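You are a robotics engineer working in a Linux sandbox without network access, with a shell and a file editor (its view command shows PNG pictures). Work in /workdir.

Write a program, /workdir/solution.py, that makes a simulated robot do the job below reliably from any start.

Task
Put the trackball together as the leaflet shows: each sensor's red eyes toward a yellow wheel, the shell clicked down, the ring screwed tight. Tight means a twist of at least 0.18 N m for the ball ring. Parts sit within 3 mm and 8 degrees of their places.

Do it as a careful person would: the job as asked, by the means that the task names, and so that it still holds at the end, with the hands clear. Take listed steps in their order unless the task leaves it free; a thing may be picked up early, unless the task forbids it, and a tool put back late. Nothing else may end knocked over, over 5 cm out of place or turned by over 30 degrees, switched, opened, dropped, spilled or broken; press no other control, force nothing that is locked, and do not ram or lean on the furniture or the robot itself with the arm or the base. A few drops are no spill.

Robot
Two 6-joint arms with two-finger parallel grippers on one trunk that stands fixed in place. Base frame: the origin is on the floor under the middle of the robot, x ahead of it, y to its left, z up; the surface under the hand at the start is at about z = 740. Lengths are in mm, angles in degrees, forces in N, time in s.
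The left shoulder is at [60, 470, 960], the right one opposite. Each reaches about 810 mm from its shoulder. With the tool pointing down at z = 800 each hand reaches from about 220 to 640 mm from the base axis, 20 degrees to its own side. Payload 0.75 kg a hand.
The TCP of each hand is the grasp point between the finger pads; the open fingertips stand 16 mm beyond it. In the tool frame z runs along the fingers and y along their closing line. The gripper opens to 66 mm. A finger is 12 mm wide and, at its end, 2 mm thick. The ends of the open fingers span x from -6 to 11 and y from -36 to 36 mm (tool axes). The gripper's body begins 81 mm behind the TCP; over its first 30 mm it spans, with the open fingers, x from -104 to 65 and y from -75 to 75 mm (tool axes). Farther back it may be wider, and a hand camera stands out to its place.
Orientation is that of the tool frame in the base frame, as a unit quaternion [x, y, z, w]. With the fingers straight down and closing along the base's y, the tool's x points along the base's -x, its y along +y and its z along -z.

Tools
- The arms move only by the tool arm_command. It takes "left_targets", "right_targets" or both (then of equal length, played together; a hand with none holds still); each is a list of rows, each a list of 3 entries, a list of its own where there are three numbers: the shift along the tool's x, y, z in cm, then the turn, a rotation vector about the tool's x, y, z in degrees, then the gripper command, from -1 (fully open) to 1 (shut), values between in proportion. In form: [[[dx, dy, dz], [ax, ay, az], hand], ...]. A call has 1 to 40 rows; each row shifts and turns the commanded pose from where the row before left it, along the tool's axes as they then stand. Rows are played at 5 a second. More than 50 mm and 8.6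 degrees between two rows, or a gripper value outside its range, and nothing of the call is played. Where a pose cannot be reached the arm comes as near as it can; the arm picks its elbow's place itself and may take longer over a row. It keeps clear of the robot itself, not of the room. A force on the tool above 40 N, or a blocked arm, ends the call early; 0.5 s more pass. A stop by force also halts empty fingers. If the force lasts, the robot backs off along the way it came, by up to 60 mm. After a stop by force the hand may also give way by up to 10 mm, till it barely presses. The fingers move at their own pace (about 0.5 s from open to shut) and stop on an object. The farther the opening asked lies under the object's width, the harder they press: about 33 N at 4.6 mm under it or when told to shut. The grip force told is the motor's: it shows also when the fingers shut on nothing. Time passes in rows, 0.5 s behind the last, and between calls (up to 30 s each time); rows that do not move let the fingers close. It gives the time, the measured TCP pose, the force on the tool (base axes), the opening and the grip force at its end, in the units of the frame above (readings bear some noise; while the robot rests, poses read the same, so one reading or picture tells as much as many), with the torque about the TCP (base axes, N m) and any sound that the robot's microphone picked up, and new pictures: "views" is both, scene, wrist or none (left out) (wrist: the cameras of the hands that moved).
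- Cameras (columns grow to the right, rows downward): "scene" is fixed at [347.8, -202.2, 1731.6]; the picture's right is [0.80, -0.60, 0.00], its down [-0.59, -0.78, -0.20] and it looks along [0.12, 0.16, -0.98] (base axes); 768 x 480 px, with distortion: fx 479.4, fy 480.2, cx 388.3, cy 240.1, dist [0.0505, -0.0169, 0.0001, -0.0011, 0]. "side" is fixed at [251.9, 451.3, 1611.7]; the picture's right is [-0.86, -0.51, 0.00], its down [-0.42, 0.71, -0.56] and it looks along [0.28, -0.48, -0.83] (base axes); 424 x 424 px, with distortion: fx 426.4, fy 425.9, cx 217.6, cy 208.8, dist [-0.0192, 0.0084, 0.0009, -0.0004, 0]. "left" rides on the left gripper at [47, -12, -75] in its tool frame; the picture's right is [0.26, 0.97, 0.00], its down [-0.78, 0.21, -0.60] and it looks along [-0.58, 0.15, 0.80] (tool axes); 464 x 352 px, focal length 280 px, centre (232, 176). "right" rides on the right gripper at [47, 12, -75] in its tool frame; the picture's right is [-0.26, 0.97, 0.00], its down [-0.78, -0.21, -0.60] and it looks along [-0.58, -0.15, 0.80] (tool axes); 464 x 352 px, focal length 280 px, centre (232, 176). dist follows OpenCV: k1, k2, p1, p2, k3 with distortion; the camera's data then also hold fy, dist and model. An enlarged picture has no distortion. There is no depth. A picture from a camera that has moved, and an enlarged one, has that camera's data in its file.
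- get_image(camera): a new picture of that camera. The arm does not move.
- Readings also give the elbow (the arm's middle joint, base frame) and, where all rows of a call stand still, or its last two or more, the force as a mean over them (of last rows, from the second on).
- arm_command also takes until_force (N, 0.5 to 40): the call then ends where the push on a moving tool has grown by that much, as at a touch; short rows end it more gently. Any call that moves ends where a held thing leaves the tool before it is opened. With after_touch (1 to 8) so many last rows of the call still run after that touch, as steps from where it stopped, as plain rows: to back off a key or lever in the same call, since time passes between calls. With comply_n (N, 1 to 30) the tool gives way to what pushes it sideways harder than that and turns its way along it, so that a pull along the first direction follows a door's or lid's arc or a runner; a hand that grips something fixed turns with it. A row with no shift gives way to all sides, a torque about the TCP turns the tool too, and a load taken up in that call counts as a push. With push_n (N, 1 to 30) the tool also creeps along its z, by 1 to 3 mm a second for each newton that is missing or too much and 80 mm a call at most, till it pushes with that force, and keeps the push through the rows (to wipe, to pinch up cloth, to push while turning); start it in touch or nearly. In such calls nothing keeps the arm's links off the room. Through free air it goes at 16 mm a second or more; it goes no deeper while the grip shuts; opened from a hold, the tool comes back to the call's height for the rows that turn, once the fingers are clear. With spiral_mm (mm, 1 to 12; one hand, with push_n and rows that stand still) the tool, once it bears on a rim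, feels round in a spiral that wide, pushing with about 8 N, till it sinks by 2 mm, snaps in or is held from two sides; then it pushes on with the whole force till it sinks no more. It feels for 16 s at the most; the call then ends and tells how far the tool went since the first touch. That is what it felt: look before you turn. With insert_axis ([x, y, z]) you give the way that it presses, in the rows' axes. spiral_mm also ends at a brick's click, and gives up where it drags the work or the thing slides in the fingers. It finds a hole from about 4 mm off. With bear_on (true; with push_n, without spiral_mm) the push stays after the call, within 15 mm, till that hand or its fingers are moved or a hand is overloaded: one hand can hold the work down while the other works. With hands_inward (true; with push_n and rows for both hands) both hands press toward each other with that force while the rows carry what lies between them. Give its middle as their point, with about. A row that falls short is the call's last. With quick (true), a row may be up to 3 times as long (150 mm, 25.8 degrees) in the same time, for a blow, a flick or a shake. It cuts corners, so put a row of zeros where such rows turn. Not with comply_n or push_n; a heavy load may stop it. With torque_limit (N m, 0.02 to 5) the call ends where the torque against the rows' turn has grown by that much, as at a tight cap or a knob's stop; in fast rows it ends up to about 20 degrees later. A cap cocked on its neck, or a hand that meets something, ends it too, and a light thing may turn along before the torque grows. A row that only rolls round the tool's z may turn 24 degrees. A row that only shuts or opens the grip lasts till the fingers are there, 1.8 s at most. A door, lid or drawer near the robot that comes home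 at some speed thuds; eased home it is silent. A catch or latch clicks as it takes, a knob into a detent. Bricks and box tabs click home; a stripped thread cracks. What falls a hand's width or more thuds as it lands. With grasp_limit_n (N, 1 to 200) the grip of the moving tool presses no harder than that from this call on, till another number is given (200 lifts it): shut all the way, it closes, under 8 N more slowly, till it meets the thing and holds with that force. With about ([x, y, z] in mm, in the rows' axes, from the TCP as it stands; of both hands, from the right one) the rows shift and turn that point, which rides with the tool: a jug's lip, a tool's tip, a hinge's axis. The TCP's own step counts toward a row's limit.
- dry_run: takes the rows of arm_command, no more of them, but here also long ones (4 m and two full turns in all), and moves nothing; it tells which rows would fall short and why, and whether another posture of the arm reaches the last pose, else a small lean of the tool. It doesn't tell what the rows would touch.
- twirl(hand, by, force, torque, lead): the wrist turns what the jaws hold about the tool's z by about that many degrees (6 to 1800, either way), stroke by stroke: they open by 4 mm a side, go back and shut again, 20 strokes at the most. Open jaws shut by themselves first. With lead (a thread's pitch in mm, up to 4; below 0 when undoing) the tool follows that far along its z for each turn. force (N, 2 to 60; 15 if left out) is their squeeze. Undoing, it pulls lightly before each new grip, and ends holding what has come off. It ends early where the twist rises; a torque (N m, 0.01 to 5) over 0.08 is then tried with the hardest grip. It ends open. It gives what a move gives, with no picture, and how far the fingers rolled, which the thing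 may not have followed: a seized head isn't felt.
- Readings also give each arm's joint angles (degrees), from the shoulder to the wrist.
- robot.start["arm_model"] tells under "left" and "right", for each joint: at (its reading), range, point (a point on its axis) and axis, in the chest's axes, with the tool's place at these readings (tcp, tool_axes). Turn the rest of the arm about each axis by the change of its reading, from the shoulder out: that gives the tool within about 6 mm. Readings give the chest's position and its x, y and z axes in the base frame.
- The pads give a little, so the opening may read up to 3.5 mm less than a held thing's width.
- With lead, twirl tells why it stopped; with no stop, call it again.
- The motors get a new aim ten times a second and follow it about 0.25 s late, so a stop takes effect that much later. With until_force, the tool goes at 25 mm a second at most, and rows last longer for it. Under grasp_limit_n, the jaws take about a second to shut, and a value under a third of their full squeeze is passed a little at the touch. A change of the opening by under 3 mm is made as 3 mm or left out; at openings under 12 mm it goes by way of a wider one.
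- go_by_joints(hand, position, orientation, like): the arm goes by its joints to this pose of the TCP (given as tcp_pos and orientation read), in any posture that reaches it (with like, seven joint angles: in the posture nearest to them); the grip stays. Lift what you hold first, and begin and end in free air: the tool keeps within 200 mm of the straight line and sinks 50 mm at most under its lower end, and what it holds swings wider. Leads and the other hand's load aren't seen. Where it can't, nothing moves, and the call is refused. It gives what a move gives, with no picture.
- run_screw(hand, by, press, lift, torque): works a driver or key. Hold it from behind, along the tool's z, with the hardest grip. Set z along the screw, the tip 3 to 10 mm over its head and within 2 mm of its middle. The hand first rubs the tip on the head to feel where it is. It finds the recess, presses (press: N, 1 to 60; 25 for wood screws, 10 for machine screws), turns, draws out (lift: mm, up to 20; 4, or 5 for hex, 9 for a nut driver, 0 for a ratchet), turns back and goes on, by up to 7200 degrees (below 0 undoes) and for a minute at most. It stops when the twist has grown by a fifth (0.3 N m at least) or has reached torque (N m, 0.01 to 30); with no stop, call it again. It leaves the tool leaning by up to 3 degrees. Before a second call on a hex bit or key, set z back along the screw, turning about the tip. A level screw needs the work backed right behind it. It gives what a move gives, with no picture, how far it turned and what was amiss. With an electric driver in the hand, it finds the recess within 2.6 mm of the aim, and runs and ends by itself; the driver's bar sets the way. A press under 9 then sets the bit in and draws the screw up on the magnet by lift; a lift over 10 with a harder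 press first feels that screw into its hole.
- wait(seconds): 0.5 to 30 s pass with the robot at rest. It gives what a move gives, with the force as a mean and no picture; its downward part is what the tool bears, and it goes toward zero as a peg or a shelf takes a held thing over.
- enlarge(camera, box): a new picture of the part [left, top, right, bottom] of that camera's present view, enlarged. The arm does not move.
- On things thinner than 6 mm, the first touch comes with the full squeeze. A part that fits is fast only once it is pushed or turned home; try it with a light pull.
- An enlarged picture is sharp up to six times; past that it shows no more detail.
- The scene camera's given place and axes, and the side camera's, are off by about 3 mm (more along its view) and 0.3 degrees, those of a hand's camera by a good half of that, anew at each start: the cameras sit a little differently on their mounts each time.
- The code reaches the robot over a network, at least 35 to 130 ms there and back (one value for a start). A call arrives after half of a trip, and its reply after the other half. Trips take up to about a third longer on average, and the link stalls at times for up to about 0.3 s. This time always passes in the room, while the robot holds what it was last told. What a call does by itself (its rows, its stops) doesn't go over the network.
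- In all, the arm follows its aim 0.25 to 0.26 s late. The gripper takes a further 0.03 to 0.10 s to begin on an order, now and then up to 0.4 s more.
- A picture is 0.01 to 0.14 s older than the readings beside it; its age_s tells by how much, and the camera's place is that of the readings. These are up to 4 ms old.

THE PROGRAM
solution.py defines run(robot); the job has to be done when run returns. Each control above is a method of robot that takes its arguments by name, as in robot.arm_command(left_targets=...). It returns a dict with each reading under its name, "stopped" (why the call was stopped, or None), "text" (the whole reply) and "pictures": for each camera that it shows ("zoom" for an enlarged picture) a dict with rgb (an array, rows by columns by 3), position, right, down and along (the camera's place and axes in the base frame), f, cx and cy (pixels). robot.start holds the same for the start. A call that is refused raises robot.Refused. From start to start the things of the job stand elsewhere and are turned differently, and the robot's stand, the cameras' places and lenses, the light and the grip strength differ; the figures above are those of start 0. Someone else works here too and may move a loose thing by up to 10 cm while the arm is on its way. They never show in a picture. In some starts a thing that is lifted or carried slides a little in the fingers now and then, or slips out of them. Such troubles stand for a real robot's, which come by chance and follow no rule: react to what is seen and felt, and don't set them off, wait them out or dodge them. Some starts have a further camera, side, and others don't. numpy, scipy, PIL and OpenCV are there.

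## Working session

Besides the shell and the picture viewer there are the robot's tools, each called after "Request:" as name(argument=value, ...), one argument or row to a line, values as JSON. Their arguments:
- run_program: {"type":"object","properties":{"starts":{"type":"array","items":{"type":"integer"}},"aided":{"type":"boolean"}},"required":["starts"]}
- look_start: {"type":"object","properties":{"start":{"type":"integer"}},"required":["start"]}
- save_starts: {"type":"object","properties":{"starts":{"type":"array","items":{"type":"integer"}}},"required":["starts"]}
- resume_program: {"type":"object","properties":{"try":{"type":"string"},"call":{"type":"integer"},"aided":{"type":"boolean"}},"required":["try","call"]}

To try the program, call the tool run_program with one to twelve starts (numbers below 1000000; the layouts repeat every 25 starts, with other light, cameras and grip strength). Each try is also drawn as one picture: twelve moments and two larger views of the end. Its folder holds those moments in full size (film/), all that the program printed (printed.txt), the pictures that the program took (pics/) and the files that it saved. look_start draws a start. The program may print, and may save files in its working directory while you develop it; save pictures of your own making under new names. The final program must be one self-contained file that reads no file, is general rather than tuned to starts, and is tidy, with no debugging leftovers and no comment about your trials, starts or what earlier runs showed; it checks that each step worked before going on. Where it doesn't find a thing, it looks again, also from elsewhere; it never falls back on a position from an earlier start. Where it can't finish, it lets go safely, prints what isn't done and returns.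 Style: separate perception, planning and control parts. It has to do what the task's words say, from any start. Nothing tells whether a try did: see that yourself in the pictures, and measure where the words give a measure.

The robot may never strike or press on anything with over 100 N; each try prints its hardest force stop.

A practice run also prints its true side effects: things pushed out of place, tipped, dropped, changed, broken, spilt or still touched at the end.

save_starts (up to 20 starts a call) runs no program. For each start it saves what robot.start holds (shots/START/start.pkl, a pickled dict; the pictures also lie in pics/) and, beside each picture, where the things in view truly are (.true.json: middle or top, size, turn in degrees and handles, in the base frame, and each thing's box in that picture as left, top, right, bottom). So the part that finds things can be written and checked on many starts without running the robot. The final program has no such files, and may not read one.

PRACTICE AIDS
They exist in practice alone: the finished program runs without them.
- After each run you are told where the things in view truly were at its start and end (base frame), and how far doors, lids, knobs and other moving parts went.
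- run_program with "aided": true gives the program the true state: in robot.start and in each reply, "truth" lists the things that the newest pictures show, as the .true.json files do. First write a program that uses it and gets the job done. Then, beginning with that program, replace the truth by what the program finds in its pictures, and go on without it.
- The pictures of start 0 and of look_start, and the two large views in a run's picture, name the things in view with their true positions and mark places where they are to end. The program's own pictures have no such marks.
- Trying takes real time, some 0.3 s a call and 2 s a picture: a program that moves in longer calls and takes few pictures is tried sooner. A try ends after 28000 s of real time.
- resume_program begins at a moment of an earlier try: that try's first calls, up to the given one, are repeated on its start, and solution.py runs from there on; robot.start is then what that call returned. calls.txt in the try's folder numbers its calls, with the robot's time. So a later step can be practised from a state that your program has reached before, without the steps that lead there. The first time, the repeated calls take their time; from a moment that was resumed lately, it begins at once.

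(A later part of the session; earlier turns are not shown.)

```bash
cd /workdir && for s in 155 157 145; do echo == $s; grep -n -B28 -A12 "cannot be seated" runs/048_start$s/log.txt | cut -c1-210 | head -60; done
```

```text
== 155
154- 364   see#40 sensor r5 s0.79 l0.94 /9 n355 (-0.05 -0.05 -0.29 | -0.0 -0.3 0.1)
155- 367    settled 1 (-0.29 0.44 -0.26 | -0.3 0.3 0.1)
156- 369       sink (-0.28 -0.68 -9.88 | -0.0 0.2 0.1) lag -0.9 [-0.8 -0.2  2.3]
157- 370       sink (-0.44 -0.26 -7.55 | -0.3 0.2 0.2) lag 0.8 [-0.7  1.5  3.2]
158- 372       sink (-0.30 -0.23 -3.12 | -0.2 0.2 0.2) lag 0.4 [-1.1  0.5  2.6]
159- 373       sink (-0.21 -0.08 -2.74 | -0.3 0.2 0.2) lag 3.1 [-1.8  3.4  8.2]
160- 374       sink (-0.02 0.38 -2.68 | -0.4 0.3 0.2) lag 5.8 [-1.6  3.6 13.5]
161- 374    down (-0.05 -0.45 -0.34 | -0.4 -0.3 -0.2)
162- 380   see#41 base r12 s0.81 l0.73 /2 n366 (0.02 0.06 -0.28 | 0.1 -0.1 -0.1)
163- 380    base [306.2 27.1 739.9 | 0.1 0.0 yaw 3.4] [ 0.9  -1.43  2.3  -1.   -3.21 -0.68]
164- 380   see#42 sensor r4 s0.74 l0.92 /7 n321 (0.27 -0.18 -0.05 | -0.2 1.9 -0.1)
165- 399   see#43 roller holder r16 s0.76 l0.91 /1 n336 (3.04 0.37 -0.39 | -0.2 0.8 -0.2)
166- 399   see#44 sensor r18 s0.78 l0.95 /9 n298 (-2.28 -9.27 -1.09 | 9.1 3.8 -173.3)
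167- 399    rested 1.1787341111956948 [575.3 161.7 762.5 | -6.2 -2.1 yaw -83.7]
168- 399 pick sensor left [575.4 161.4 762.5 | -6.1 -2.1 yaw -83.7] cost 48 w 24.0 36 prog 1 tilt 3
169- 401   see#45 sensor r6 s0.71 l0.86 /7 n326 (1.11 1.33 1.60 | 2.2 -3.1 -0.4)
170- 403    settled 1 (-0.28 -0.49 0.56 | 0.2 -0.0 0.0)
171- 405       sink (1.12 -0.90 -12.46 | 0.2 0.1 0.0) lag 4.1 [-9.3  5.   2.2]
172- 406       sink (0.98 -0.90 -7.77 | 0.2 0.1 0.0) lag 3.4 [-9.4  3.9  2.7]
173- 408       sink (0.31 -0.45 -3.64 | 0.2 0.0 0.2) lag 3.2 [-10.2   5.4   2.2]
174- 410       sink (-0.24 -0.27 0.93 | -0.0 -0.0 0.0) lag 2.3 [-12.    5.7   2.6]
175- 410    at (-0.24 -0.27 0.93 | -0.0 -0.0 0.0)
176- 411    width 23.2
177- 414    lifted [-0.56  0.18 -2.06] [ 4.7 -2.4 -3.2]
178- 414   see#46 sensor r5 s0.78 l0.95 /9 n342 (-0.81 -0.34 0.78 | -3.5 1.2 0.0)
179- 414 seat sensor left
180- 428   see#47 base r12 s0.77 l0.98 /3 n351 (3.29 -4.96 1.54 | -0.1 -0.1 0.1)
181- 428    base [309.4 22.7 740.2 | 0.0 -0.0 yaw 3.5] [ 0.79 -1.46  2.51 -1.04 -3.32 -0.8 ]
182: 428 Setback: the sensor cannot be seated as it is held.
183- 438 survey scene shell(430 -164 748;89)2.7 base(302 25 740;4)2.3 leaflet(695 116 740;-83)1.9 roller h(532 210 739;-84)1.8 shell ho(525 -193 739;-83)3.0 ball(571 -207 767;-2)2.5 ring(455 -272 749;-3)2.2 rin
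184- 438 lay down sensor [297.5 238.0 754.3 | 9.2 -3.5 yaw 29.4]
185- 454       sink (1.76 -3.36 -20.62 | 0.3 -0.2 -0.0) lag -0.2 [-0.1  1.5  3.5]
186- 456       sink (1.11 -2.80 -16.72 | 0.3 -0.1 0.2) lag -0.2 [-0.9  0.7  3. ]
187- 458       sink (0.59 -2.64 -13.05 | 0.4 -0.2 0.1) lag 0.1 [-0.7  1.7  3.2]
188- 459       sink (0.48 -2.58 -11.70 | 0.4 -0.1 -0.0) lag 2.7 [-1.7  2.5 10.1]
189- 461       sink (1.03 -1.77 -11.31 | 0.2 0.1 -0.0) lag 6.4 [-4.6  4.3 21.5]
190- 478   see#48 base r30 s0.82 l0.74 /6 n367 (7.36 1.85 -0.78 | -0.0 0.1 -0.1)
191- 478    base [304.5 25.4 740.0 | -0.1 -0.0 yaw 3.6] [ 1.4  -1.59  2.59 -1.11 -3.27 -0.1 ]
192- 486   see#49 sensor r18 s0.48 l0.06 /9 n212 (4.87 -0.70 -3.51 | -0.2 1.0 1.4)
193- 486 Setback: the sensor is not where it was.
194- 492 survey scene shell(430 -164 748;89)2.7 base(302 25 740;4)2.2 leaflet(695 113 740;-83)1.9 roller h(532 210 739;-84)1.8 shell ho(525 -193 739;-83)3.0 ball(571 -207 768;-0)2.5 ring(455 -274 746;-9)2.2 sen
== 157
222- 616    base [286.2 30.5 740.0 | -0.0 0.1 yaw -84.3] [ 1.11 -0.74  1.04 -1.68 -1.54  1.35]
223- 618   see#58 base r12 s0.79 l0.83 /1 n358 (-0.01 0.01 0.43 | -0.1 -0.0 0.0)
224- 618    base [286.2 30.6 740.2 | -0.0 -0.0 yaw -84.3] [ 1.12 -0.7   1.03 -1.7  -1.55  1.35]
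225- 618   see#59 sensor r5 s0.75 l0.93 /9 n341 (-0.01 -0.01 -0.13 | 0.1 -0.3 0.0)
226- 621    settled 1 (-0.27 -0.09 1.27 | 0.0 0.0 -0.1)
227- 622       sink (0.13 -0.53 -10.03 | -0.0 -0.1 -0.0) lag 0.8 [-0.8  0.5  1.8]
228- 624       sink (0.11 -0.14 -6.56 | -0.0 -0.1 -0.0) lag 1.3 [0.1 0.4 3.1]
229- 626       sink (-0.08 -0.07 -2.90 | -0.0 -0.1 -0.0) lag 1.7 [-0.3  1.1  3.5]
230- 627       sink (0.16 -0.25 -2.69 | 0.0 0.0 0.1) lag 4.4 [-0.2 -0.5  8. ]
231- 628       sink (0.21 -0.45 -2.60 | 0.1 0.1 -0.0) lag 7.0 [-2.5  2.2 13.6]
232- 628    down (0.05 0.35 -0.38 | 0.1 -0.1 0.0)
233- 634   see#60 base r12 s0.82 l0.70 /1 n371 (-0.06 -0.10 -0.33 | -0.0 0.0 -0.1)
234- 634    base [286.1 30.6 739.9 | -0.0 -0.0 yaw -84.4] [ 1.12 -0.71  1.03 -1.72 -1.56  1.35]
235- 634   see#61 sensor r4 s0.74 l0.90 /7 n334 (0.55 0.14 -1.13 | 0.2 -1.2 -0.1)
236- 643   see#62 roller holder r16 s0.74 l0.97 /1 n334 (2.10 -0.95 -0.89 | -0.4 0.7 0.1)
237- 643   see#63 sensor r18 s0.86 l0.89 /9 n363 (-4.56 -3.01 6.05 | -7.8 0.5 179.7)
238- 643 pick sensor left [553.0 118.4 768.1 | -5.0 0.3 yaw -90.1] cost 38 w 24.0 36 prog 1 tilt 11
239- 645   see#64 sensor r6 s0.73 l0.90 /7 n322 (0.71 -0.64 -4.13 | 0.0 -2.1 -0.1)
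240- 654    settled 4 (0.55 -0.57 -1.25 | -0.1 -0.0 0.1)
241- 656       sink (2.96 -0.89 -11.18 | -0.0 -0.1 0.1) lag 1.2 [-1.2  0.   2.4]
242- 657       sink (1.99 -1.20 -6.92 | 0.1 -0.1 0.2) lag 0.8 [0.7 0.  1.4]
243- 659       sink (1.01 -0.77 -3.07 | 0.2 0.0 0.3) lag 0.9 [ 0.8 -1.2  2.3]
244- 660       sink (0.74 -0.64 -0.05 | 0.1 0.1 0.2) lag 1.1 [ 0.2 -1.   3.5]
245- 660    at (0.74 -0.64 -0.05 | 0.1 0.1 0.2)
246- 662    width 22.8
247- 665    lifted [-0.85  0.01 -2.43] [ 1.3 -0.2 -3.8]
248- 665   see#65 sensor r5 s0.90 l0.93 /9 n356 (-3.00 -0.43 2.11 | -0.5 11.5 0.4)
249- 665 seat sensor left
250: 665 Setback: the sensor cannot be seated as it is held.
251- 675 survey scene shell(477 -201 748;153)4.4 base(285 28 740;-84)2.2 leaflet(677 29 740;-91)2.1 roller h(518 171 739;-90)1.9 shell ho(514 -251 739;-77)3.5 ball(568 -313 769;2)2.5 ring(445 -354 741;-1)1.9 se
252- 675 lay down sensor [296.1 241.3 753.9 | 27.5 -0.6 yaw 89.3]
253- 692       sink (9.60 -0.68 -18.80 | 0.2 -0.2 0.1) lag 0.0 [-0.7  1.2  2.3]
254- 694       sink (7.77 -0.85 -15.04 | 0.1 -0.3 0.1) lag -0.2 [-1.7  1.2  2.9]
255- 695       sink (5.93 -1.26 -11.30 | 0.3 -0.2 -0.1) lag -0.3 [-0.8  1.   1.8]
256- 697       sink (5.33 -1.36 -9.27 | 0.3 -0.1 0.0) lag 1.6 [-2.7  1.7  7.3]
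257- 699       sink (5.22 -0.78 -8.60 | 0.1 0.1 -0.1) lag 5.0 [-4.1  3.7 14.6]
258- 700       sink (5.03 -0.33 -8.50 | -0.1 0.1 -0.0) lag 8.8 [-5.5  4.7 21.6]
259- 715   see#66 base r30 s0.82 l0.98 /3 n373 (-1.54 3.14 1.09 | -0.2 -0.2 -0.4)
260- 715    base [286.3 29.1 740.0 | 0.0 -0.0 yaw -84.2] [ 1.35 -0.76  1.17 -2.   -1.72  1.88]
261- 725   see#67 roller holder r16 s0.81 l1.00 /1 n353 (1.25 0.22 -0.00 | -0.1 -0.3 -0.2)
262- 725   see#68 sensor r18 s0.23 l0.00 /9 n99 (5.03 -14.33 11.33 | 10.1 0.9 -179.3)
== 145
131- 317    base [293.3 42.9 740.3 | -0.1 -0.0 yaw -168.2] [-0.03  0.49 -0.9  -0.53  1.93  1.78]
132- 319   see#35 base r12 s0.78 l0.92 /1 n358 (-0.02 0.48 -0.57 | -0.0 0.1 0.0)
133- 319    base [293.2 42.3 739.9 | -0.1 -0.0 yaw -168.1] [-0.04  0.48 -0.9  -0.44  1.95  1.77]
134- 319   see#36 sensor r5 s0.75 l0.88 /9 n337 (-0.12 -0.09 -0.38 | -0.2 -0.5 -0.0)
135- 331    settled 6 (0.32 0.36 -0.22 | -0.1 -0.2 -0.0)
136- 333       sink (-0.36 0.08 -12.00 | 0.0 -0.1 -0.0) lag 1.3 [ 0.  -0.8  1.9]
137- 334       sink (-0.37 -0.25 -8.77 | 0.2 -0.2 -0.0) lag 2.0 [-1.3  1.7  3.2]
138- 336       sink (-0.28 -0.13 -3.16 | 0.1 -0.3 0.1) lag 0.4 [-0.3  1.6  2.8]
139- 337       sink (-0.37 -0.16 -2.85 | 0.1 -0.3 0.1) lag 3.3 [-1.7  1.3  7.1]
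140- 339       sink (-0.34 -0.26 -2.65 | 0.1 -0.3 0.1) lag 6.0 [-3.   3.7  9.5]
141- 339    down (-0.28 0.32 -0.35 | 0.1 0.3 -0.1)
142- 344   see#37 base r12 s0.73 l0.72 /2 n337 (-0.51 -0.08 0.51 | -0.0 0.0 -0.0)
143- 344    base [293.5 42.3 740.2 | -0.1 -0.1 yaw -168.1] [-0.04  0.49 -0.89 -0.4   1.92  1.78]
144- 344   see#38 sensor r4 s0.72 l0.87 /7 n328 (0.31 -0.02 -1.16 | -0.5 3.2 0.4)
145- 354   see#39 roller holder r16 s0.76 l0.97 /1 n345 (-0.06 -2.93 -3.50 | -0.4 0.8 -0.5)
146- 354   see#40 sensor r18 s0.83 l0.90 /9 n353 (1.44 3.63 0.44 | -9.0 0.7 176.3)
147- 354 pick sensor left [575.4 169.4 762.4 | -5.9 0.3 yaw -93.4] cost 32 w 24.0 36 prog 1 tilt 6
148- 357   see#41 sensor r6 s0.69 l0.87 /7 n325 (0.74 0.31 1.63 | -0.0 -3.2 0.3)
149- 368    settled 6 (0.97 -0.91 -0.68 | 0.2 0.2 0.1)
150- 370       sink (2.57 -2.06 -12.57 | 0.5 0.4 0.1) lag 3.0 [-3.3  1.   2.1]
151- 371       sink (1.91 -1.68 -8.52 | 0.5 0.4 0.1) lag 2.9 [-3.6  1.3  2.4]
152- 373       sink (1.64 -1.85 -4.38 | 0.6 0.5 0.1) lag 2.7 [ 1.2 -0.9  3.2]
153- 375       sink (0.15 0.33 1.96 | 0.1 0.2 0.1) lag 0.3 [-9.2  5.1  2.1]
154- 375    at (0.15 0.33 1.96 | 0.1 0.2 0.1)
155- 376    width 23.1
156- 379    lifted [-0.53  0.08 -2.21] [ 7.9 -3.6 -4.6]
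157- 379   see#42 sensor r5 s0.74 l0.95 /9 n340 (-0.42 -0.29 1.24 | -2.9 0.5 0.1)
158- 379 seat sensor left
159: 379 Setback: the sensor cannot be seated as it is held.
160- 389 survey scene shell(497 -145 749;-14)3.7 base(296 44 740;-168)2.1 leaflet(701 -103 740;-95)1.7 roller h(547 220 740;-93)2.0 shell ho(525 -205 738;-102)2.6 ball(547 -284 769;0)2.5 ring(454 -307 742;-1)1.
161- 389 lay down sensor [297.2 237.8 753.8 | 8.5 -2.9 yaw 29.5]
162- 405       sink (2.00 -1.50 -20.52 | 0.7 -0.1 0.2) lag 0.4 [ 1.1 -0.6  3.6]
163- 406       sink (1.37 -1.16 -15.50 | 0.7 -0.1 0.2) lag -0.7 [ 0.9 -0.5  3.2]
164- 408       sink (0.85 -1.44 -12.37 | 0.6 -0.2 0.1) lag 0.1 [ 1.2 -0.7  3. ]
165- 409       sink (0.58 -1.34 -10.47 | 0.6 -0.2 0.1) lag 2.2 [-0.7  1.9 11. ]
166- 411       sink (1.06 0.10 -10.06 | 0.1 0.1 0.1) lag 5.8 [-2.6  1.8 19.2]
167- 428   see#43 base r30 s0.80 l0.82 /3 n365 (1.89 4.57 3.15 | 0.6 -0.2 -0.2)
168- 428    base [295.8 42.8 740.0 | 0.0 -0.0 yaw -167.9] [-0.25  0.41 -0.69 -0.64  1.73  1.92]
169- 436   see#44 sensor r18 s0.52 l0.21 /9 n229 (7.03 4.29 1.65 | 1.9 -1.0 0.3)
170- 436 Setback: the sensor is not where it was.
171- 443 survey scene shell(497 -145 749;-14)3.6 base(296 44 740;-168)2.1 base(275 142 740;12)0.4 leaflet(701 -106 740;-95)1.7 roller h(547 220 740;-93)2.0 shell ho(525 -205 738;-102)2.6 ball(547 -284 769;0)2.5
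```

```bash
cd /workdir && python tj3.py 048 | cut -c1-200; cat tj3.py
```

```text
127  [521.8 171.8 761.3 | -3.6 -1.0 yaw -92.9]  4 at(-0.00 0.60 0.98 [-4.9  2.6  2. ] [ 0.12  0.44 -1.47] [ 1.7 -1.1 -4.7] (-0.61 -0.15 1.83 | -1.0 4.6 0.5)
127  [448.5 175.6 762.6 | -3.0 0.6 yaw -93.5]  3 at(0.03 -0.34 0.87 [ 0.3 -0.8  1.5] [ 0.39  0.17 -1.37] [-0.1 -0.2 -6.1] (0.16 -0.14 1.13 | -0.9 0.9 0.6)
128  [479.8 165.9 762.0 | -2.8 0.8 yaw -89.9]  3 at(0.57 0.64 1.48 [-1.5  1.1  3.2] [ 0.16 -0.11 -1.55] [ 0.4  0.4 -4.3] (-0.23 -0.00 -1.28 | -0.4 1.2 0.3)
128  [553.9 165.4 762.2 | -1.9 1.3 yaw -90.0]  6 at(-0.24 0.58 2.53 [-2.7  1.   2.7] [-0.41  0.18 -2.92] [ 0.  -0.3 -4.5] (-0.13 -0.10 2.44 | -0.8 1.1 0.3)
131  [480.7 170.2 761.9 | -1.8 1.0 yaw -89.4]  2 at(-0.40 0.98 0.08 [-4.8  2.4  1.8] [ 1.38 -1.34  0.2 ] [ 2.3 -2.3 -3.4] (0.01 -0.17 0.89 | -0.7 4.0 0.4)
131  [555.1 170.9 763.4 | -1.1 0.7 yaw -89.8]  7 at(1.45 -0.91 1.86 [-4.   2.7  2.2] [ 0.42 -0.52 -2.57] [ 2.3 -0.9 -4.2] (1.46 0.28 1.28 | 1.0 0.2 0.2)
144  [501.5 110.2 762.2 | -2.3 0.8 yaw -81.1]  2 at(-0.66 0.85 -0.07 [-3.6  2.7  1.8] [0.2  0.04 0.67] [-3.   2.3 -3.6] (0.75 -0.05 0.48 | -0.5 0.4 0.2)
144  [575.3 122.3 769.0 | -5.5 0.5 yaw -80.9]  19 at(-1.06 0.71 1.75 [-8.5  3.8  1.4] [-1.15 -0.25 -2.44] [-0.2  0.  -3.7] (-0.11 0.04 -2.55 | -0.2 3.3 -0.1)
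145  [500.8 173.5 762.4 | -3.0 -1.7 yaw -92.7]  3 at(-0.11 -0.50 0.16 [1.  0.1 2.2] [-0.18  0.59 -2.35] [ 0.8 -1.1 -4.1] (0.81 0.07 1.16 | 1.4 -0.8 -0.2)
145  [575.4 169.4 762.4 | -5.9 0.3 yaw -93.4]  6 at(0.15 0.33 1.96 [-9.2  5.1  2.1] [-0.53  0.08 -2.21] [ 7.9 -3.6 -4.6] (-0.42 -0.29 1.24 | -2.9 0.5 0.1)
145 1366 pick sensor right [350.7 22.6 758.9 | -7.6 1.9 yaw -164.0]  25 at(-0.06 0.66 0.88 [-0.2  0.9  3.1] [ 0.29 -0.25 -2.  ] [-0.8 -0.5 -4.6] (1.32 0.03 0.53 | -0.5 -6.6 0.8)
145  [271.9 64.3 767.1 | -2.2 1.3 yaw -79.6]  3 at(-0.04 0.32 0.36 [-0.8 -0.3  2.5] [ 0.64 -0.08 -0.7 ] [-0.2  0.5 -5.1] (0.87 0.22 0.36 | 0.8 -0.9 -0.9)
145  [270.2 66.7 761.0 | -1.0 0.1 yaw -80.4]  5 at(1.01 0.43 0.61 [0.  0.6 3. ] [ 1.09 -0.19 -0.39] [ 0.5 -0.3 -4. ] (0.59 0.36 1.26 | 3.7 1.1 1.9)
145  [348.6 16.8 758.2 | -2.0 -0.8 yaw -169.9]  11 at(0.40 -0.71 0.07 [ 0.5 -1.5  2.3] [ 0.34 -0.92 -0.65] [ 0.9 -3.1 -4.5] (-1.09 0.05 1.31 | 1.9 0.0 0.9)
147  [508.5 173.6 764.1 | -1.9 0.8 yaw -89.2]  2 at(0.76 0.09 -0.24 [ 1.8 -0.1  2.2] [ 0.63 -0.23 -0.82] [ 4.7 -2.9 -4.3] (-0.30 -0.16 0.82 | -0.7 1.2 0.2)
147  [433.6 172.6 762.3 | -3.8 0.8 yaw -89.8]  4 at(-1.00 0.75 0.08 [-1.4  1.   1.2] [ 0.51 -0.12 -0.07] [-0.1 -0.3 -4.2] (0.65 -0.20 0.88 | -1.7 4.7 0.4)
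149  [472.8 163.0 762.0 | -2.8 -0.2 yaw -97.7]  3 at(0.02 0.25 0.13 [0.9 0.2 1.6] [-0.6  -0.2  -2.18] [ 0.4 -1.  -5.4] (0.34 0.09 -0.06 | 0.6 -0.4 -0.0)
149  [546.7 152.4 763.0 | -3.3 0.2 yaw -97.7]  5 at(0.05 0.16 -0.11 [ 2.1 -0.8  1.8] [-0.59  0.73 -3.05] [-0.2 -0.6 -4.8] (0.20 -0.19 0.46 | -2.2 1.3 0.2)
154  [480.2 117.9 762.3 | -1.0 0.7 yaw -89.8]  1 at(0.94 0.02 0.74 [-1.9  1.8  2.6] [-0.35  0.09 -1.25] [ 0.2 -0.4 -4.1] (1.25 0.11 1.85 | 0.2 -0.7 0.0)
154  [555.9 118.1 769.4 | -2.8 0.3 yaw -89.4]  7 at(0.69 -0.51 2.03 [-9.3  5.4  2.1] [-0.52  0.13 -3.03] [ 5.1 -2.4 -4.4] (-1.40 -0.31 1.63 | -3.6 1.2 0.3)
155  [500.5 154.8 761.6 | -2.6 0.3 yaw -84.1]  3 at(0.12 0.57 -0.11 [ 2.  -0.6  2.7] [ 0.26 -0.96 -1.37] [ 1.4 -1.4 -3.7] (-0.28 -0.19 0.83 | -1.5 0.9 0.2)
155  [575.4 161.4 762.5 | -6.1 -2.1 yaw -83.7]  3 at(-0.24 -0.27 0.93 [-12.    5.7   2.6] [-0.56  0.18 -2.06] [ 4.7 -2.4 -3.2] (-0.81 -0.34 0.78 | -3.5 1.2 0.0)
155  [252.6 56.1 759.6 | -1.3 1.2 yaw 3.2]  2 at(-0.19 0.04 0.25 [-0.7 -1.5  3.2] [-0.37 -0.29 -0.69] [-0.1 -0.7 -4.9] (0.37 -0.07 2.01 | -0.5 1.5 0.2)
157  [477.0 119.4 762.7 | -3.2 0.5 yaw -90.4]  3 at(0.15 0.42 0.02 [-0.1 -0.4  3. ] [-0.7   0.85 -2.85] [ 1.3  0.5 -4.1] (-0.40 -0.20 1.62 | -2.3 3.9 0.4)
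157  [553.0 118.4 768.1 | -5.0 0.3 yaw -90.1]  11 at(0.74 -0.64 -0.05 [ 0.2 -1.   3.5] [-0.85  0.01 -2.43] [ 1.3 -0.2 -3.8] (-3.00 -0.43 2.11 | -0.5 11.5 0.4)
157  [314.0 78.7 759.1 | -3.8 -1.7 yaw -84.6]  4 at(-0.21 -0.70 0.24 [ 0.8 -0.6  2.4] [-0.62  0.14 -0.85] [ 0.1 -1.  -4.2] (1.33 0.01 2.26 | 0.8 -3.4 -0.3)
163  [476.2 123.0 762.4 | -3.1 0.2 yaw -89.3]  3 at(0.05 0.05 -0.05 [ 0.6 -1.2  1.7] [-0.46 -0.29 -2.94] [ 0.2 -0.3 -4.4] (-0.74 -0.08 0.68 | -0.9 5.0 0.4)
163  [551.8 123.4 767.2 | -7.0 0.5 yaw -89.5]  6 at(-0.10 -0.47 2.72 [-12.1   8.    2.5] [-1.48  0.58 -4.15] [ 0.2 -0.5 -4.2] (-0.74 -0.20 2.04 | -2.7 0.4 0.2)
165  [504.9 168.2 761.8 | -3.4 -1.1 yaw -90.5]  4 at(0.70 -0.09 0.71 [ 0.7 -1.2  2.2] [-0.03  0.03 -2.49] [-0.2  0.1 -3.5] (-0.58 -0.11 1.19 | 0.0 0.7 0.1)
165  [579.4 166.2 763.6 | -0.8 1.0 yaw -90.9]  15 at(0.29 -0.93 -0.61 [-3.6  1.3  2.9] [ 0.24 -0.18 -0.62] [ 7.6 -3.1 -3. ] (0.38 0.00 -0.41 | -0.3 -0.1 -0.0)
import sys,glob,re
for d in sorted(glob.glob('/workdir/runs/%s*'%sys.argv[1]),key=lambda d:int(d.split('start')[1])):
    L=open(d+'/log.txt').read().splitlines(); on=False
    for i,l in enumerate(L):
        if ' pick ' in l: on='pick sensor' in l; o=d[-3:]+' '+l.split('left')[-1].split('cost')[0]+l.split('tilt')[-1]; last=''
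        if not on: continue
        if 'sink' in l: last=l[l.index('['):]
        if '   at (' in l: o+=' at'+l[l.index('('):].split('|')[0]+last
        if 'lifted' in l: o+=l[l.index('lifted')+6:]
        if 'see#' in l and 'r5' in l: print(o,l[l.index('('):]); on=False
```

```bash
cd /workdir && cat src/45_room.py src/38_bench.py src/52_lanes.py; cat tp3.py
```

```text
# ----------------------------------------------------------------------------- planning: room for the hand

def finger_points():
    """Points over one finger whose gripping face lies at y = 0."""
    rings = []
    for height in np.r_[0:24:2.0, 24:81:7.0]:
        xs, ys = (-5 - 0.37 * height, 5 + 0.2 * height), (0.09 * height, 2 + 0.445 * height)
        ring = grid(xs, ys, -height, 2.5 if height < 24 else 8.0)
        rings.append(ring[np.isin(ring[:, 0], xs) | np.isin(ring[:, 1], ys)])
    return np.concatenate(rings)


FINGER_POINTS = finger_points()
BODY_POINTS = np.r_[grid((-107, 63), (-75, 75), -99, 15.0), grid((-107, 63), (-75, 75), -129, 15.0),
                    grid((25, 85), (-45, 45), -82, 15.0)]


def room(hand, opening, bodies, reach=25.0):
    """How far the fingers, and how far the gripper's body, keep from the table, the robot's deck and the bodies."""
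    side, bodies = FINGER_POINTS + Y * opening / 2, [*bodies, (DECK, np.eye(4))]
    return [distance(apply(hand, points), bodies, reach) for points in (np.r_[side, side * [1, -1, 1]], BODY_POINTS)]


def distance(points, bodies, reach=25.0):
    least = min(reach, points[:, 2].min() - TABLE)
    for shape, frame in bodies:
        local = apply(inv(frame), points)
        local = local[((local > shape.corners.min(0) - least) & (local < shape.corners.max(0) + least)).all(1)]
        if len(local):
            least = min(least, shape.clearance(local).min())
        if least < 0:
            break
    return least
# ----------------------------------------------------------------------------- perception: what is known of the bench

class Seat:
    def __init__(self, shape, frame):
        self.shape, self.frame = shape, frame
        self.filled = self.doubtful = False

    def holds(self, frame):
        """Whether a part with this pose in the base's frame sits in the seat."""
        miss = inv(self.frame) @ frame
        lean = angle(miss[:3, 2], Z)
        if self.shape is RING:
            return np.linalg.norm(miss[:2, 3]) < 1.6 and -RING_TRAVEL - 1.5 < miss[2, 3] < 1.3 and lean < 4
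        way_round = np.sign(miss[0, 0]) if self.shape is IDLER else 1
        askew = 0.0 if self.shape is BALL else angle(miss[:3, 0] * way_round, X)
        return np.linalg.norm(miss[:3, 3]) < 2.7 and askew < 6 and (self.shape is not SENSOR or lean < 6)


class Bench:
    """The base with its seats in the leaflet's order, the other things, and those that a close look has missed."""

    def __init__(self):
        self.base, self.things, self.missed = None, [], []
        self.inspected = self.tight = False
        self.inner = [Seat(ENCODER, frame) for frame in ENCODER_SEATS] + [Seat(IDLER, IDLER_SEAT)]
        self.inner += [Seat(SENSOR, frame) for frame in SENSOR_SEATS]
        self.shell, self.ball, self.ring = Seat(SHELL, SHELL_SEAT), Seat(BALL, BALL_SEAT), Seat(RING, RING_SEAT)
        self.seats = self.inner + [self.shell, self.ball, self.ring]

    @property
    def empty(self):
        return [seat for seat in self.seats if not seat.filled]

    @property
    def neck(self):
        return apply(self.base.frame, (0, NECK, 0))

    def part_in(self, seat):
        return Thing(seat.shape, self.base.frame @ seat.frame)

    def loose(self, shape):
        return [thing for thing in self.things if thing.shape is shape]

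    def bodies(self, *without):
        """All that stands on the table, less the given things and the parts in the given seats."""
        things = [thing for thing in (*self.things, self.base) if thing not in without]
        return [thing.body for thing in things + [self.part_in(s) for s in self.seats if s.filled and s not in without]]

    def is_seated(self, seat, frame):
        return seat.holds(inv(self.base.frame) @ frame)

    def account_for(self, seat, frame):
        """Note a part that is seen at this pose (None: not at all) as being in the seat, or else as loose."""
        seat.filled, seat.doubtful = frame is not None and self.is_seated(seat, frame), False
        if frame is not None and not seat.filled:
            self.things.append(Thing(seat.shape, frame))

    def sunk(self, shape, frame):
        """How far a part with this pose would reach into the table or a holder's plate."""
        corners = apply(frame, shape.corners)
        floor = np.minimum(support(self.things, corners, 3.0), support(self.things, [frame[:3, 3]], 3.0))
        return max(0.0, (floor - corners[:, 2]).max())

    def covers_base(self, thing):
        return self.base is not None and np.linalg.norm((thing.place - self.base.place)[:2]) < 70

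    @property
    def mark(self):
        """The shape by which the base is known from above."""
        return SHELL if self.shell.filled else BASE

    def spare(self, shape, held):
        """How many things of a kind should be in sight on the table."""
        used = [seat.shape for seat in self.seats if seat.filled] + [thing.shape for thing in held]
        used += [BASE] * self.shell.filled
        return 1 if shape is self.mark else KINDS[shape].count - used.count(shape)

    def lacking(self, sightings, held):
        """The kinds of parts of which too few have been seen for sure."""
        sure = [thing.shape for trust, thing in sightings if trust >= 1]
        sure += [BASE for trust, thing in sightings if trust >= 1 and thing.shape is SHELL and self.covers_base(thing)]
        return {shape for shape in KINDS if shape not in FIXTURES and sure.count(shape) < self.spare(shape, held)}

    def renew(self, sightings, held):
        """Take over the sure sightings, and as many of the others and of the things known before as are lacking."""
        known = self.things + ([self.part_in(self.shell) if self.shell.filled else self.base] if self.base else [])
        rated = [(trust * 0.3 ** sum(is_same(thing, missed) for missed in self.missed), thing)
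                 for trust, thing in sightings + [(0.9, thing) for thing in known]]
        found = []
        for trust, thing in sorted(rated, key=lambda sighting: -sighting[0]):
            alike = [other for other in found if other.shape is thing.shape]
            most = KINDS[thing.shape].count if trust >= 1 else self.spare(thing.shape, held)
            if trust >= LEAST_TRUST and len(alike) < most and not any(is_same(thing, other) for other in alike):
                found.append(thing)
        mark = next((thing for thing in found if thing.shape is self.mark), None)
        if mark is not None:
            self.base = Thing(BASE, flat(*mark.place[:2], TABLE, heading(mark.frame[:3, 0])))
        self.things = [thing for thing in found if thing is not mark]
# ----------------------------------------------------------------------------- planning: ways and spots on the table

WORK_SPOT = np.array([295.0, 35.0, TABLE])
BASE_RIM = np.r_[grid((-55, 55), (-67, -67), 0, 6.0), grid((-55, 55), (67, 67), 0, 6.0),
                 grid((-55, -55), (-67, 67), 0, 6.0), grid((55, 55), (-67, 67), 0, 6.0)]


class Floor:
    """How far each point of the table lies from the nearest body and from the table's near edge."""

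    def __init__(self, bodies):
        bare = np.ones((np.ptp(TABLE_XS), np.ptp(TABLE_YS)), np.uint8)
        bare[0] = 0
        for shape, frame in bodies:
            cv2.fillConvexPoly(bare, cv2.convexHull(self.cells(apply(frame, shape.corners))[:, ::-1].copy()), 0)
        self.distance = cv2.distanceTransform(bare, cv2.DIST_L2, 5)

    @staticmethod
    def cells(points):
        return (points[..., :2] - (TABLE_XS[0], TABLE_YS[0])).round().astype(np.int32)

    def clearance(self, points):
        cells = np.clip(self.cells(points), 0, np.array(self.distance.shape) - 1)
        return self.distance[cells[..., 0], cells[..., 1]]


def plan_lane(bench):
    """Shifts, 20 mm or so apart, that slide the base past the other things to where both arms reach all of it."""
    floor, rim = Floor([thing.body for thing in bench.things]), apply(bench.base.frame, BASE_RIM)
    lanes = []
    for aside in grid((-10, 10), (-20, 20), 0, 15.0):
        goal = (WORK_SPOT + aside - bench.neck) * [1, 1, 0]
        count = int(np.linalg.norm(goal) / 20) + 2
        shares = np.arange(1, count + 1) / count
        for corner, swerve in itertools.product((0.15, 0.35, 0.6), either_way(10, 20, 35, 50, 70)):
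            swerves = np.interp(shares, (0, corner, 1), (0, swerve, 0))
            lane = np.outer(shares, goal) + np.outer(swerves, unit(np.cross(Z, goal)))
            cramp = np.maximum(16 - floor.clearance(rim + lane[:, None]).min(1), 0)
            lanes.append((np.linalg.norm(aside) + 0.5 * abs(swerve) / np.sqrt(corner) + cramp @ cramp, lane))
    return min(lanes, key=cost_of)[1]


def in_the_way(bench, lane):
    """The rollers that the base would run into along a lane."""
    rim = apply(bench.base.frame, BASE_RIM)
    rollers = bench.loose(ENCODER) + bench.loose(IDLER)
    floors = [Floor([roller.body]) for roller in rollers]
    return [roller for roller, floor in zip(rollers, floors)
            if floor.clearance(rim + lane[:, None]).min() < min(3.0, floor.clearance(rim).min() - 1)]


def plan_drag(arm, bench, lane, dislike):
    """How to take hold of the base, best with a finger behind the handle, to slide it along all or much of the lane."""
    def onward(grip, limit):
        start = bench.base.frame @ grip
        for progress in (1.0, 0.6, 0.35):
            middle, end = (shifted(start, lane[int(share * progress * (len(lane) - 1))]) for share in (0.5, 1))
            if arm.chain.works_at(start, middle, end, above(end, 35)) and room(end, 26, [])[1] > 10:
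                return 50 * (1 - progress) + 25 * (1 - (start[:3, 1] @ unit(lane[-1])) ** 2), progress
        return np.inf, 0

    return cheapest(plan_pick(arm, bench.base, handle, bench.bodies(), onward, dislike) for handle in HANDLES)


def plan_laying_down(arm, bench):
    """How to stand the hand so that its load lies, as level as may be, on a free spot of the table; or None."""
    shape, hold = arm.load.body
    size = np.linalg.norm(shape.corners[:, :2], axis=1).max()
    places = grid((220, 440), (arm.sign * 170, arm.sign * 400), TABLE, 10.0)
    cramp = np.maximum(size + 30 - Floor(bench.bodies()).clearance(places), 0)
    place = places[np.argmin(10 * cramp + np.linalg.norm(places[:, :2] - (300, arm.sign * 240), axis=1))]
    righting = turn_of(turn_between(inv(hold)[:3, 2], -Z))
    options = []
    for yaw, share in itertools.product(range(0, 360, 30), (0, 0.35, 0.7, 1)):
        lying = pose(place, turn(Z * yaw) @ turn(share * righting))
        lying = shifted(lying, Z * (TABLE + 2 - apply(lying, shape.corners)[:, 2].min()))
        options.append((2 * share * np.linalg.norm(righting), lying @ inv(hold)))
    return best_stance(arm, options, arm.handling, bench.bodies())
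from lab import *
BY={v[0]:k for k,v in KINDS.items()}
FOUND=pickle.load(open('found.pkl','rb'))
class Rb: pass
for s in range(25):
    r=Rb(); r.start=pickle.load(open(f'shots/{s}/start.pkl','rb')); arms=[Arm(r,'left'),Arm(r,'right')]
    b=Bench(); b.renew([(2,Thing(BY[n],f)) for n,f in FOUND[s]],[])
    lane=plan_lane(b); b.base.frame=shifted(b.base.frame,lane[-1])
    b.things=[t for t in b.things if t.shape not in (ENCODER,IDLER)]
    for seat in b.seats[:3]: seat.filled=True
    far=max(b.loose(SENSOR),key=lambda t:t.place[0]); o='%2d (%.0f %.0f)'%(s,*far.place[:2])
    for k in (0.6,3,20):
      HANDLINGS[SENSOR].twists=[(k*abs(a),pose(rotation=turn(X*a))) for a in (0,-5,5,-10,10)]
      o+=' ||'
      for seat,flip in itertools.product(b.seats[3:4],(0,180)):
        t=Thing(SENSOR,far.frame@pose(rotation=turn(Z*flip))); b.things.remove(far)
        p=cheapest([plan_fetch(a,t,b,seat,lambda h:0) for a in arms]); b.things.append(far)
        o+=' | %s c%3.0f pitch %2.0f twist %2.0f'%(p.arm.side[0],p.cost,angle(p.grip[:3,2],-Z),gap(p.offset,p.grip)[1]) if p else ' NONE'
    print(o,flush=True)
```

```bash
cd /workdir && cat src/20_shapes.py; cat src/12_dev.py; cat src/40_chain.py
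```

```text
# ----------------------------------------------------------------------------- the shapes of the things

INK, BLACK, RUBBER, GREY, STEEL = (25, 25, 27), (32, 32, 34), (55, 56, 60), (85, 88, 94), (150, 150, 150)
WHITE, CREAM, BUTTON, YELLOW, TAN = (222, 220, 210), (225, 215, 185), (130, 130, 132), (220, 165, 40), (200, 170, 110)
GREEN, RED, BLUE, SKY, SLATE = (35, 115, 60), (190, 45, 42), (45, 75, 135), (120, 170, 205), (75, 110, 145)

TABLE = 740.0
PLATE = 10.0
TIP = pose((2.3, 0.0, 18.0))
SIDES = (-1, 1)


def finger(side, opening):
    inner = opening / 2
    wedge = [(x, side * (inner + y), z) for x, z in ((4.83, 0.0), (-4.83, -0.6)) for y in (-0.05, 1.85)]
    wedge += [(x, side * (inner + y), -80) for x, y in ((21.0, 7.6), (-34.3, 8.2), (20.6, 37.5), (-34.3, 37.5))]
    knuckle = prism(1, (side * (inner + 7), side * (inner + 28)), circle(11.5, 12) + (13.75, -66.6), INK, None)
    return [Solid(wedge, INK), knuckle]


def fingers(opening):
    return Shape(finger(-1, opening) + finger(1, opening))


def cradles(spans, end, floor, axis, colour):
    """Two forks and two end walls for an axle along x."""
    seat, top, solids = axis - 3.1, axis + 3.5, []
    for span in spans:
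        solids.append(block(span, (-6.35, 6.35), (floor, seat), colour))
        for s in SIDES:
            prong = [(s * 3.26, seat), (s * 6.35, seat), (s * 6.35, top), (s * 4.53, top), (s * 3.26, top - 2)]
            solids.append(prism(0, span, prong, colour))
    for s in SIDES:
        wall = [(s * (end + x), z) for x, z in ((0, floor), (2.1, floor), (2.1, top), (1.16, top), (0, top - 2.1))]
        solids.append(prism(1, (-6.35, 6.35), wall, colour))
    return solids


def encoder_cradles(floor, axis, colour):
    return cradles([(-16.1, -10.95), (20.95, 26.55)], 26.5, floor, axis, colour)


def idler_cradles(floor, axis, colour):
    return cradles([(-18.05, -12.45), (12.45, 18.05)], 18.0, floor, axis, colour)


def slot(inner, outer, zs, bevel, colour):
    """A pocket for a board that stands across x; inner and outer are half sizes."""
    solids = []
    for s, axis in itertools.product(SIDES, (0, 1)):
        a, b, reach = s * inner[axis], s * outer[axis], outer[1 - axis]
        outline = [(a, zs[0]), (b, zs[0]), (b, zs[1]), (a + s * bevel, zs[1]), (a, zs[1] - bevel)]
        solids.append(prism(1 - axis, (-reach, reach), outline, colour))
    return solids


def placed(solids, frame):
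    return [solid.moved(frame) for solid in solids]


# Places in the base's frame: its origin is on the table, the circuit board with the switches lies toward -y.
NECK = 12.5
ENCODER_SEATS = [flat(-13.1, 34.55, 20, 0), flat(21.93, -0.48, 20, 90)]
IDLER_SEAT = flat(-15.6, -2.98, 20, -45)
SENSOR_SEATS = [seat @ pose((-32.62, 0, 0)) for seat in ENCODER_SEATS]
SHELL_SEAT = pose((0, 0, 8))
BALL_SEAT = pose((0, NECK, 31))
RING_SEAT = pose((0, NECK, 38))
RING_TRAVEL = 3.0


def base_solids():
    layers = ((2.6, 0), (0, 2.6), (0, 6.75), (1.2, 7.95))
    plate = [(*corner, z) for inset, z in layers for corner in spots(SIDES, SIDES) * (55 - inset, 67.4 - inset)]
    solids = [Solid(plate, GREY, "outline")]
    for s in SIDES:
        solids.append(prism(1, (-63.1, 63.1), [(s * 49.55, 7.95), (s * 51.85, 7.95), (s * 49.55, 13.75)], GREY))
        solids.append(prism(0, (-50.8, 50.8), [(s * 62.08, 7.95), (s * 64.15, 7.95), (s * 62.08, 13.75)], GREY))
        solids.append(block((s * 18.5, s * 31.45), (-53.35, -47.5), (9.6, 15.85), BLACK))
        solids.append(block((s * 23.4, s * 26.55), (-51.5, -49.35), (15.85, 17.2), RED))
    solids.append(block((-42, 42), (-58.4, -42.45), (7.95, 9.6), GREEN))
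    solids.append(block((-9, 9), (-53.6, -47.25), (9.6, 12.6), BLACK))
    for seat in ENCODER_SEATS:
        solids += placed(encoder_cradles(-12.05, 0, WHITE), seat)
    for seat in SENSOR_SEATS:
        solids += placed(slot((0.85, 12.15), (3.82, 15.12), (-12.05, -4.07), 1.11, BLACK), seat)
    return solids + placed(idler_cradles(-12.05, 0, WHITE), IDLER_SEAT)


def shell_solids():
    neck = tube(19.7, 22.8, (24.4, 32.2), CREAM) + tube(21, 31, (25, 27.1), CREAM, 12, None)
    solids = placed(neck, pose((0, NECK, 0)))
    for s in SIDES:
        solids.append(block((s * 5.35, s * 45), (-60.35, -39), (27.1, 30.05), BUTTON))
        solids.append(block((s * 21, s * 55), (-67.5, 67.5), (25, 27.1), CREAM))
        solids.append(block((-21, 21), (NECK + s * 21, s * 67.5), (25, 27.1), CREAM))
        solids.append(block((s * 52.5, s * 55), (-67.5, 67.5), (0, 25), CREAM))
        solids.append(block((-52.5, 52.5), (s * 65, s * 67.5), (0, 25), CREAM))
    return solids


def holder_solids(half_width):
    xs = (-half_width, half_width)
    return [block(xs, (-85, 85), (0, PLATE), SKY), block(xs, (81, 85), (PLATE, 28), SKY)]


def roller_holder_solids():
    solids = holder_solids(85) + placed(idler_cradles(10, 23, SLATE), pose((-38.6, -54.6, 0)))
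    for y in (44.7, -2.4):
        solids += placed(encoder_cradles(10, 23, SLATE), pose((-38.6, y, 0)))
    for y in (31.8, -42.5):
        solids += placed(slot((0.85, 12.15), (4.1, 15.6), (-12, -4.9), 0.95, SLATE), pose((50.5, y, 22)))
    return solids


def rod(span, radius, bevel, colour):
    rings = [(span[0], radius - bevel), (span[0] + bevel, radius), (span[1] - bevel, radius), (span[1], radius - bevel)]
    return Solid([(x, *point) for x, size in rings for point in circle(size, 32)], colour, "outline")


def sphere(radius, colour):
    latitudes = np.radians(np.arange(-84, 85, 12))
    return Solid([(*point, radius * np.sin(a)) for a in latitudes for point in circle(radius * np.cos(a), 30)], colour)


def sensor_solids():
    """The board with its solder pads on both faces, and the block with the two eyes, which look along x."""
    def dot(x, height, middle, radius, colour):
        return Solid([(x, *point) for point in circle(radius, 8) + middle] + [(x + height, *middle)], colour)

    pads = [(-6.18, 7.51), (-4.44, 5.74), (4.1, 7.27), (-1.57, 2.6), (8.66, 2.55), (-8.62, -1.45), (-9.25, -4.55),
            (4.28, -3.32), (-0.53, -6.08), (-2.88, -7.5), (1.75, -7.43), (5.97, -8.74), (9.5, -5.15)]
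    solids = [block((-0.8, 0.8), (-12, 12), (-12, 12), GREEN), block((0.8, 4.6), (-5.9, 5.9), (5.05, 11.3), BLACK)]
    solids += [dot(4.6, 0.4, (s * 3.0, 7.8), 2.05, RED) for s in SIDES]
    return solids + [dot(s * 0.8, s * 0.02, pad, 0.59, TAN) for s in SIDES for pad in pads]


BASE = Shape(base_solids(), 0.7)
ENCODER = Shape([rod((-26, 26), 3.04, 0.8, STEEL), rod((-9.4, 19), 6, 0.75, RUBBER),
                 prism(0, (-22.52, -19.86), circle(10.02, 40), YELLOW)], 0.4)
IDLER = Shape([rod((-17.5, 17.5), 3, 0.8, STEEL), rod((-11.1, 11.1), 6.07, 0.8, STEEL)], 0.4)
SENSOR, BARE_SENSOR = Shape(sensor_solids(), 0.4), Shape(sensor_solids()[:2])
SHELL = Shape(shell_solids(), 0.8)
BALL = Shape([sphere(19.05, RED)], 1.0)
RING = Shape(tube(17.33, 26, (6, 10), BLUE, 48) + tube(23, 26.6, (0, 8.3), BLUE, 24, None), 0.5)
ROLLER_HOLDER = Shape(roller_holder_solids(), 1.0)
SHELL_HOLDER = Shape(holder_solids(110) + placed(tube(10.5, 14.5, (10, 16), SKY, 16), pose((72, 35, 0))), 1.5)
LEAFLET = Shape([prism(0, (-210, 210), [(0, 0), (0, 4), (186, 265), (193, 265), (193, 0)], WHITE)], 4.0)
DECK = Shape([block((-200, 170), (-650, 650), (0, 815), INK, None)])


class Thing:
    def __init__(self, shape, frame):
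        self.shape, self.frame = shape, frame

    @property
    def body(self):
        return self.shape, self.frame

    @property
    def place(self):
        return self.frame[:3, 3]
import pickle  #dev
CLOCK, NOTES = [0.0], [0]  #dev
np.set_printoptions(suppress=True, precision=2, linewidth=200)  #dev
def log(*words): print('%4d' % CLOCK[0], *words, file=open('log.txt', 'a'))  #dev
def fmt(F): return '[%.1f %.1f %.1f | %.1f %.1f yaw %.1f]' % (*F[:3, 3], *np.degrees(np.arcsin(F[2, :2])), heading(F[:3, 0]))  #dev
def rel(A, B): D = inv(A) @ B; return '(%.2f %.2f %.2f | %.1f %.1f %.1f)' % (*D[:3, 3], *turn_of(D[:3, :3]))  #dev
def name_of(shape): return KINDS[shape].name if shape in KINDS else 'fingers'  #dev
def note(view, shape, guesses, others, fit, radius, swing, text):  #dev
    NOTES[0] += 1  #dev
    log('  see#%d' % NOTES[0], name_of(shape), 'r%d' % radius, text, 'n%d' % fit.count, rel(guesses[0], fit.frame))  #dev
    rest = [(name_of(s), f, abs(s.corners[:, 1]).min() * 2 + 0.1) for s, f in others]  #dev
    pickle.dump((view.picture, view.frame, name_of(shape), guesses, rest, fit.frame, radius, swing), open('see_%03d.pkl' % NOTES[0], 'wb'))  #dev
# ----------------------------------------------------------------------------- planning: the arm's kinematics

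JOINTS = [0, 1, 3, 4, 5, 6]
WRIST_REACH = 592.0


class Chain:
    """Kinematics of one arm up to the point between its fingertips, with joint angles in degrees."""

    def __init__(self, model, chest):
        self.rest = np.array(model["at"], float)[JOINTS]
        self.limits = np.array(model["range"], float)[JOINTS]
        self.points = apply(chest, np.array(model["point"], float)[JOINTS])
        self.axes = unit(np.array(model["axis"], float)[JOINTS]) @ chest[:3, :3].T
        self.tool = chest @ pose(model["tcp"], Rotation.from_matrix(np.array(model["tool_axes"]).T).as_matrix()) @ TIP
        self.roll_sign = np.sign(self.axes[5] @ self.tool[:3, 2])

    def links(self, joints):
        """The tool's pose, and each joint's point and axis."""
        rotation, shift, points, axes = np.eye(3), np.zeros(3), [], []
        for point, axis, change in zip(self.points, self.axes, joints - self.rest):
            points.append(rotation @ point + shift)
            axes.append(rotation @ axis)
            rotation = rotation @ turn(axis * change)
            shift = points[-1] - rotation @ point
        return pose(shift, rotation) @ self.tool, np.array(points), np.array(axes)

    def forward(self, joints):
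        return self.links(joints)[0]

    def jacobian(self, joints):
        """The tool's pose, and its shift (mm) and turn (degrees) per degree of each joint."""
        tool, points, axes = self.links(joints)
        return tool, np.r_[np.radians(np.cross(axes, tool[:3, 3] - points)).T, axes.T]

    def inverse(self, target, joints):
        """Joint angles near the given ones that reach the target, or None."""
        joints = np.array(joints, float)
        for _ in range(25):
            tool, jacobian = self.jacobian(joints)
            error = np.r_[target[:3, 3] - tool[:3, 3], turn_of(target[:3, :3] @ tool[:3, :3].T)]
            if np.abs(error).max() < 0.002:
                return joints
            step = np.linalg.solve(jacobian.T @ jacobian + 1e-5 * np.eye(6), jacobian.T @ error)
            joints += step / max(1.0, np.abs(step).max() / 25)
        return None

    def wrist(self, target):
        """Where the wrist is, from the shoulder, with the hand at the target."""
        return apply(target, apply(inv(self.tool), self.points[4])) - self.points[1]

    def stretch(self, target):
        """A cost of coming near the end of the arm's reach."""
        length = np.linalg.norm(self.wrist(target))
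        return max(0.0, length - (WRIST_REACH - 22)) if length < WRIST_REACH else np.inf

    def works_at(self, *targets):
        """Whether the arm reaches all targets without its last joint coming near a limit or unwinding."""
        postures = [self.reach(target) for target in targets]
        if any(joints is None for joints in postures):
            return False
        rolls = np.array(postures)[:, 5]
        return np.abs(rolls).max() < 164 and np.ptp(rolls) < 90

    def reach(self, target):
        """Joint angles, elbow up and well within the limits, that reach the target, or None."""
        wrist = self.wrist(target)
        if np.linalg.norm(wrist) > WRIST_REACH:
            return None
        seed = np.array([-heading(wrist), 35.0, 75.0, 0.0, 60.0, 0.0])
        rest = self.forward(seed)[:3, :3].T @ target[:3, :3]
        seed[5] = self.roll_sign * heading(rest[:2, 0] + [rest[1, 1], -rest[0, 1]])
        joints = self.inverse(target, seed)
        if joints is None:
            return None
        joints[5] = wrap(joints[5])
        roomy = (joints > self.limits[:, 0] + 7).all() and (joints < self.limits[:, 1] - 7).all()
        return joints if roomy and joints[4] > 12 and abs(joints[3]) < 85 else None

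    def leaning(self, target):
        """The target, leaned away from the shoulder no more than it takes to reach it, or None."""
        across = unit(np.cross(target[:3, 3] - self.points[1], Z))
        for lean in range(0, 61, 3):
            hand = pose(target[:3, 3], turn(across * lean) @ target[:3, :3])
            if self.reach(hand) is not None:
                return hand
        return None
```

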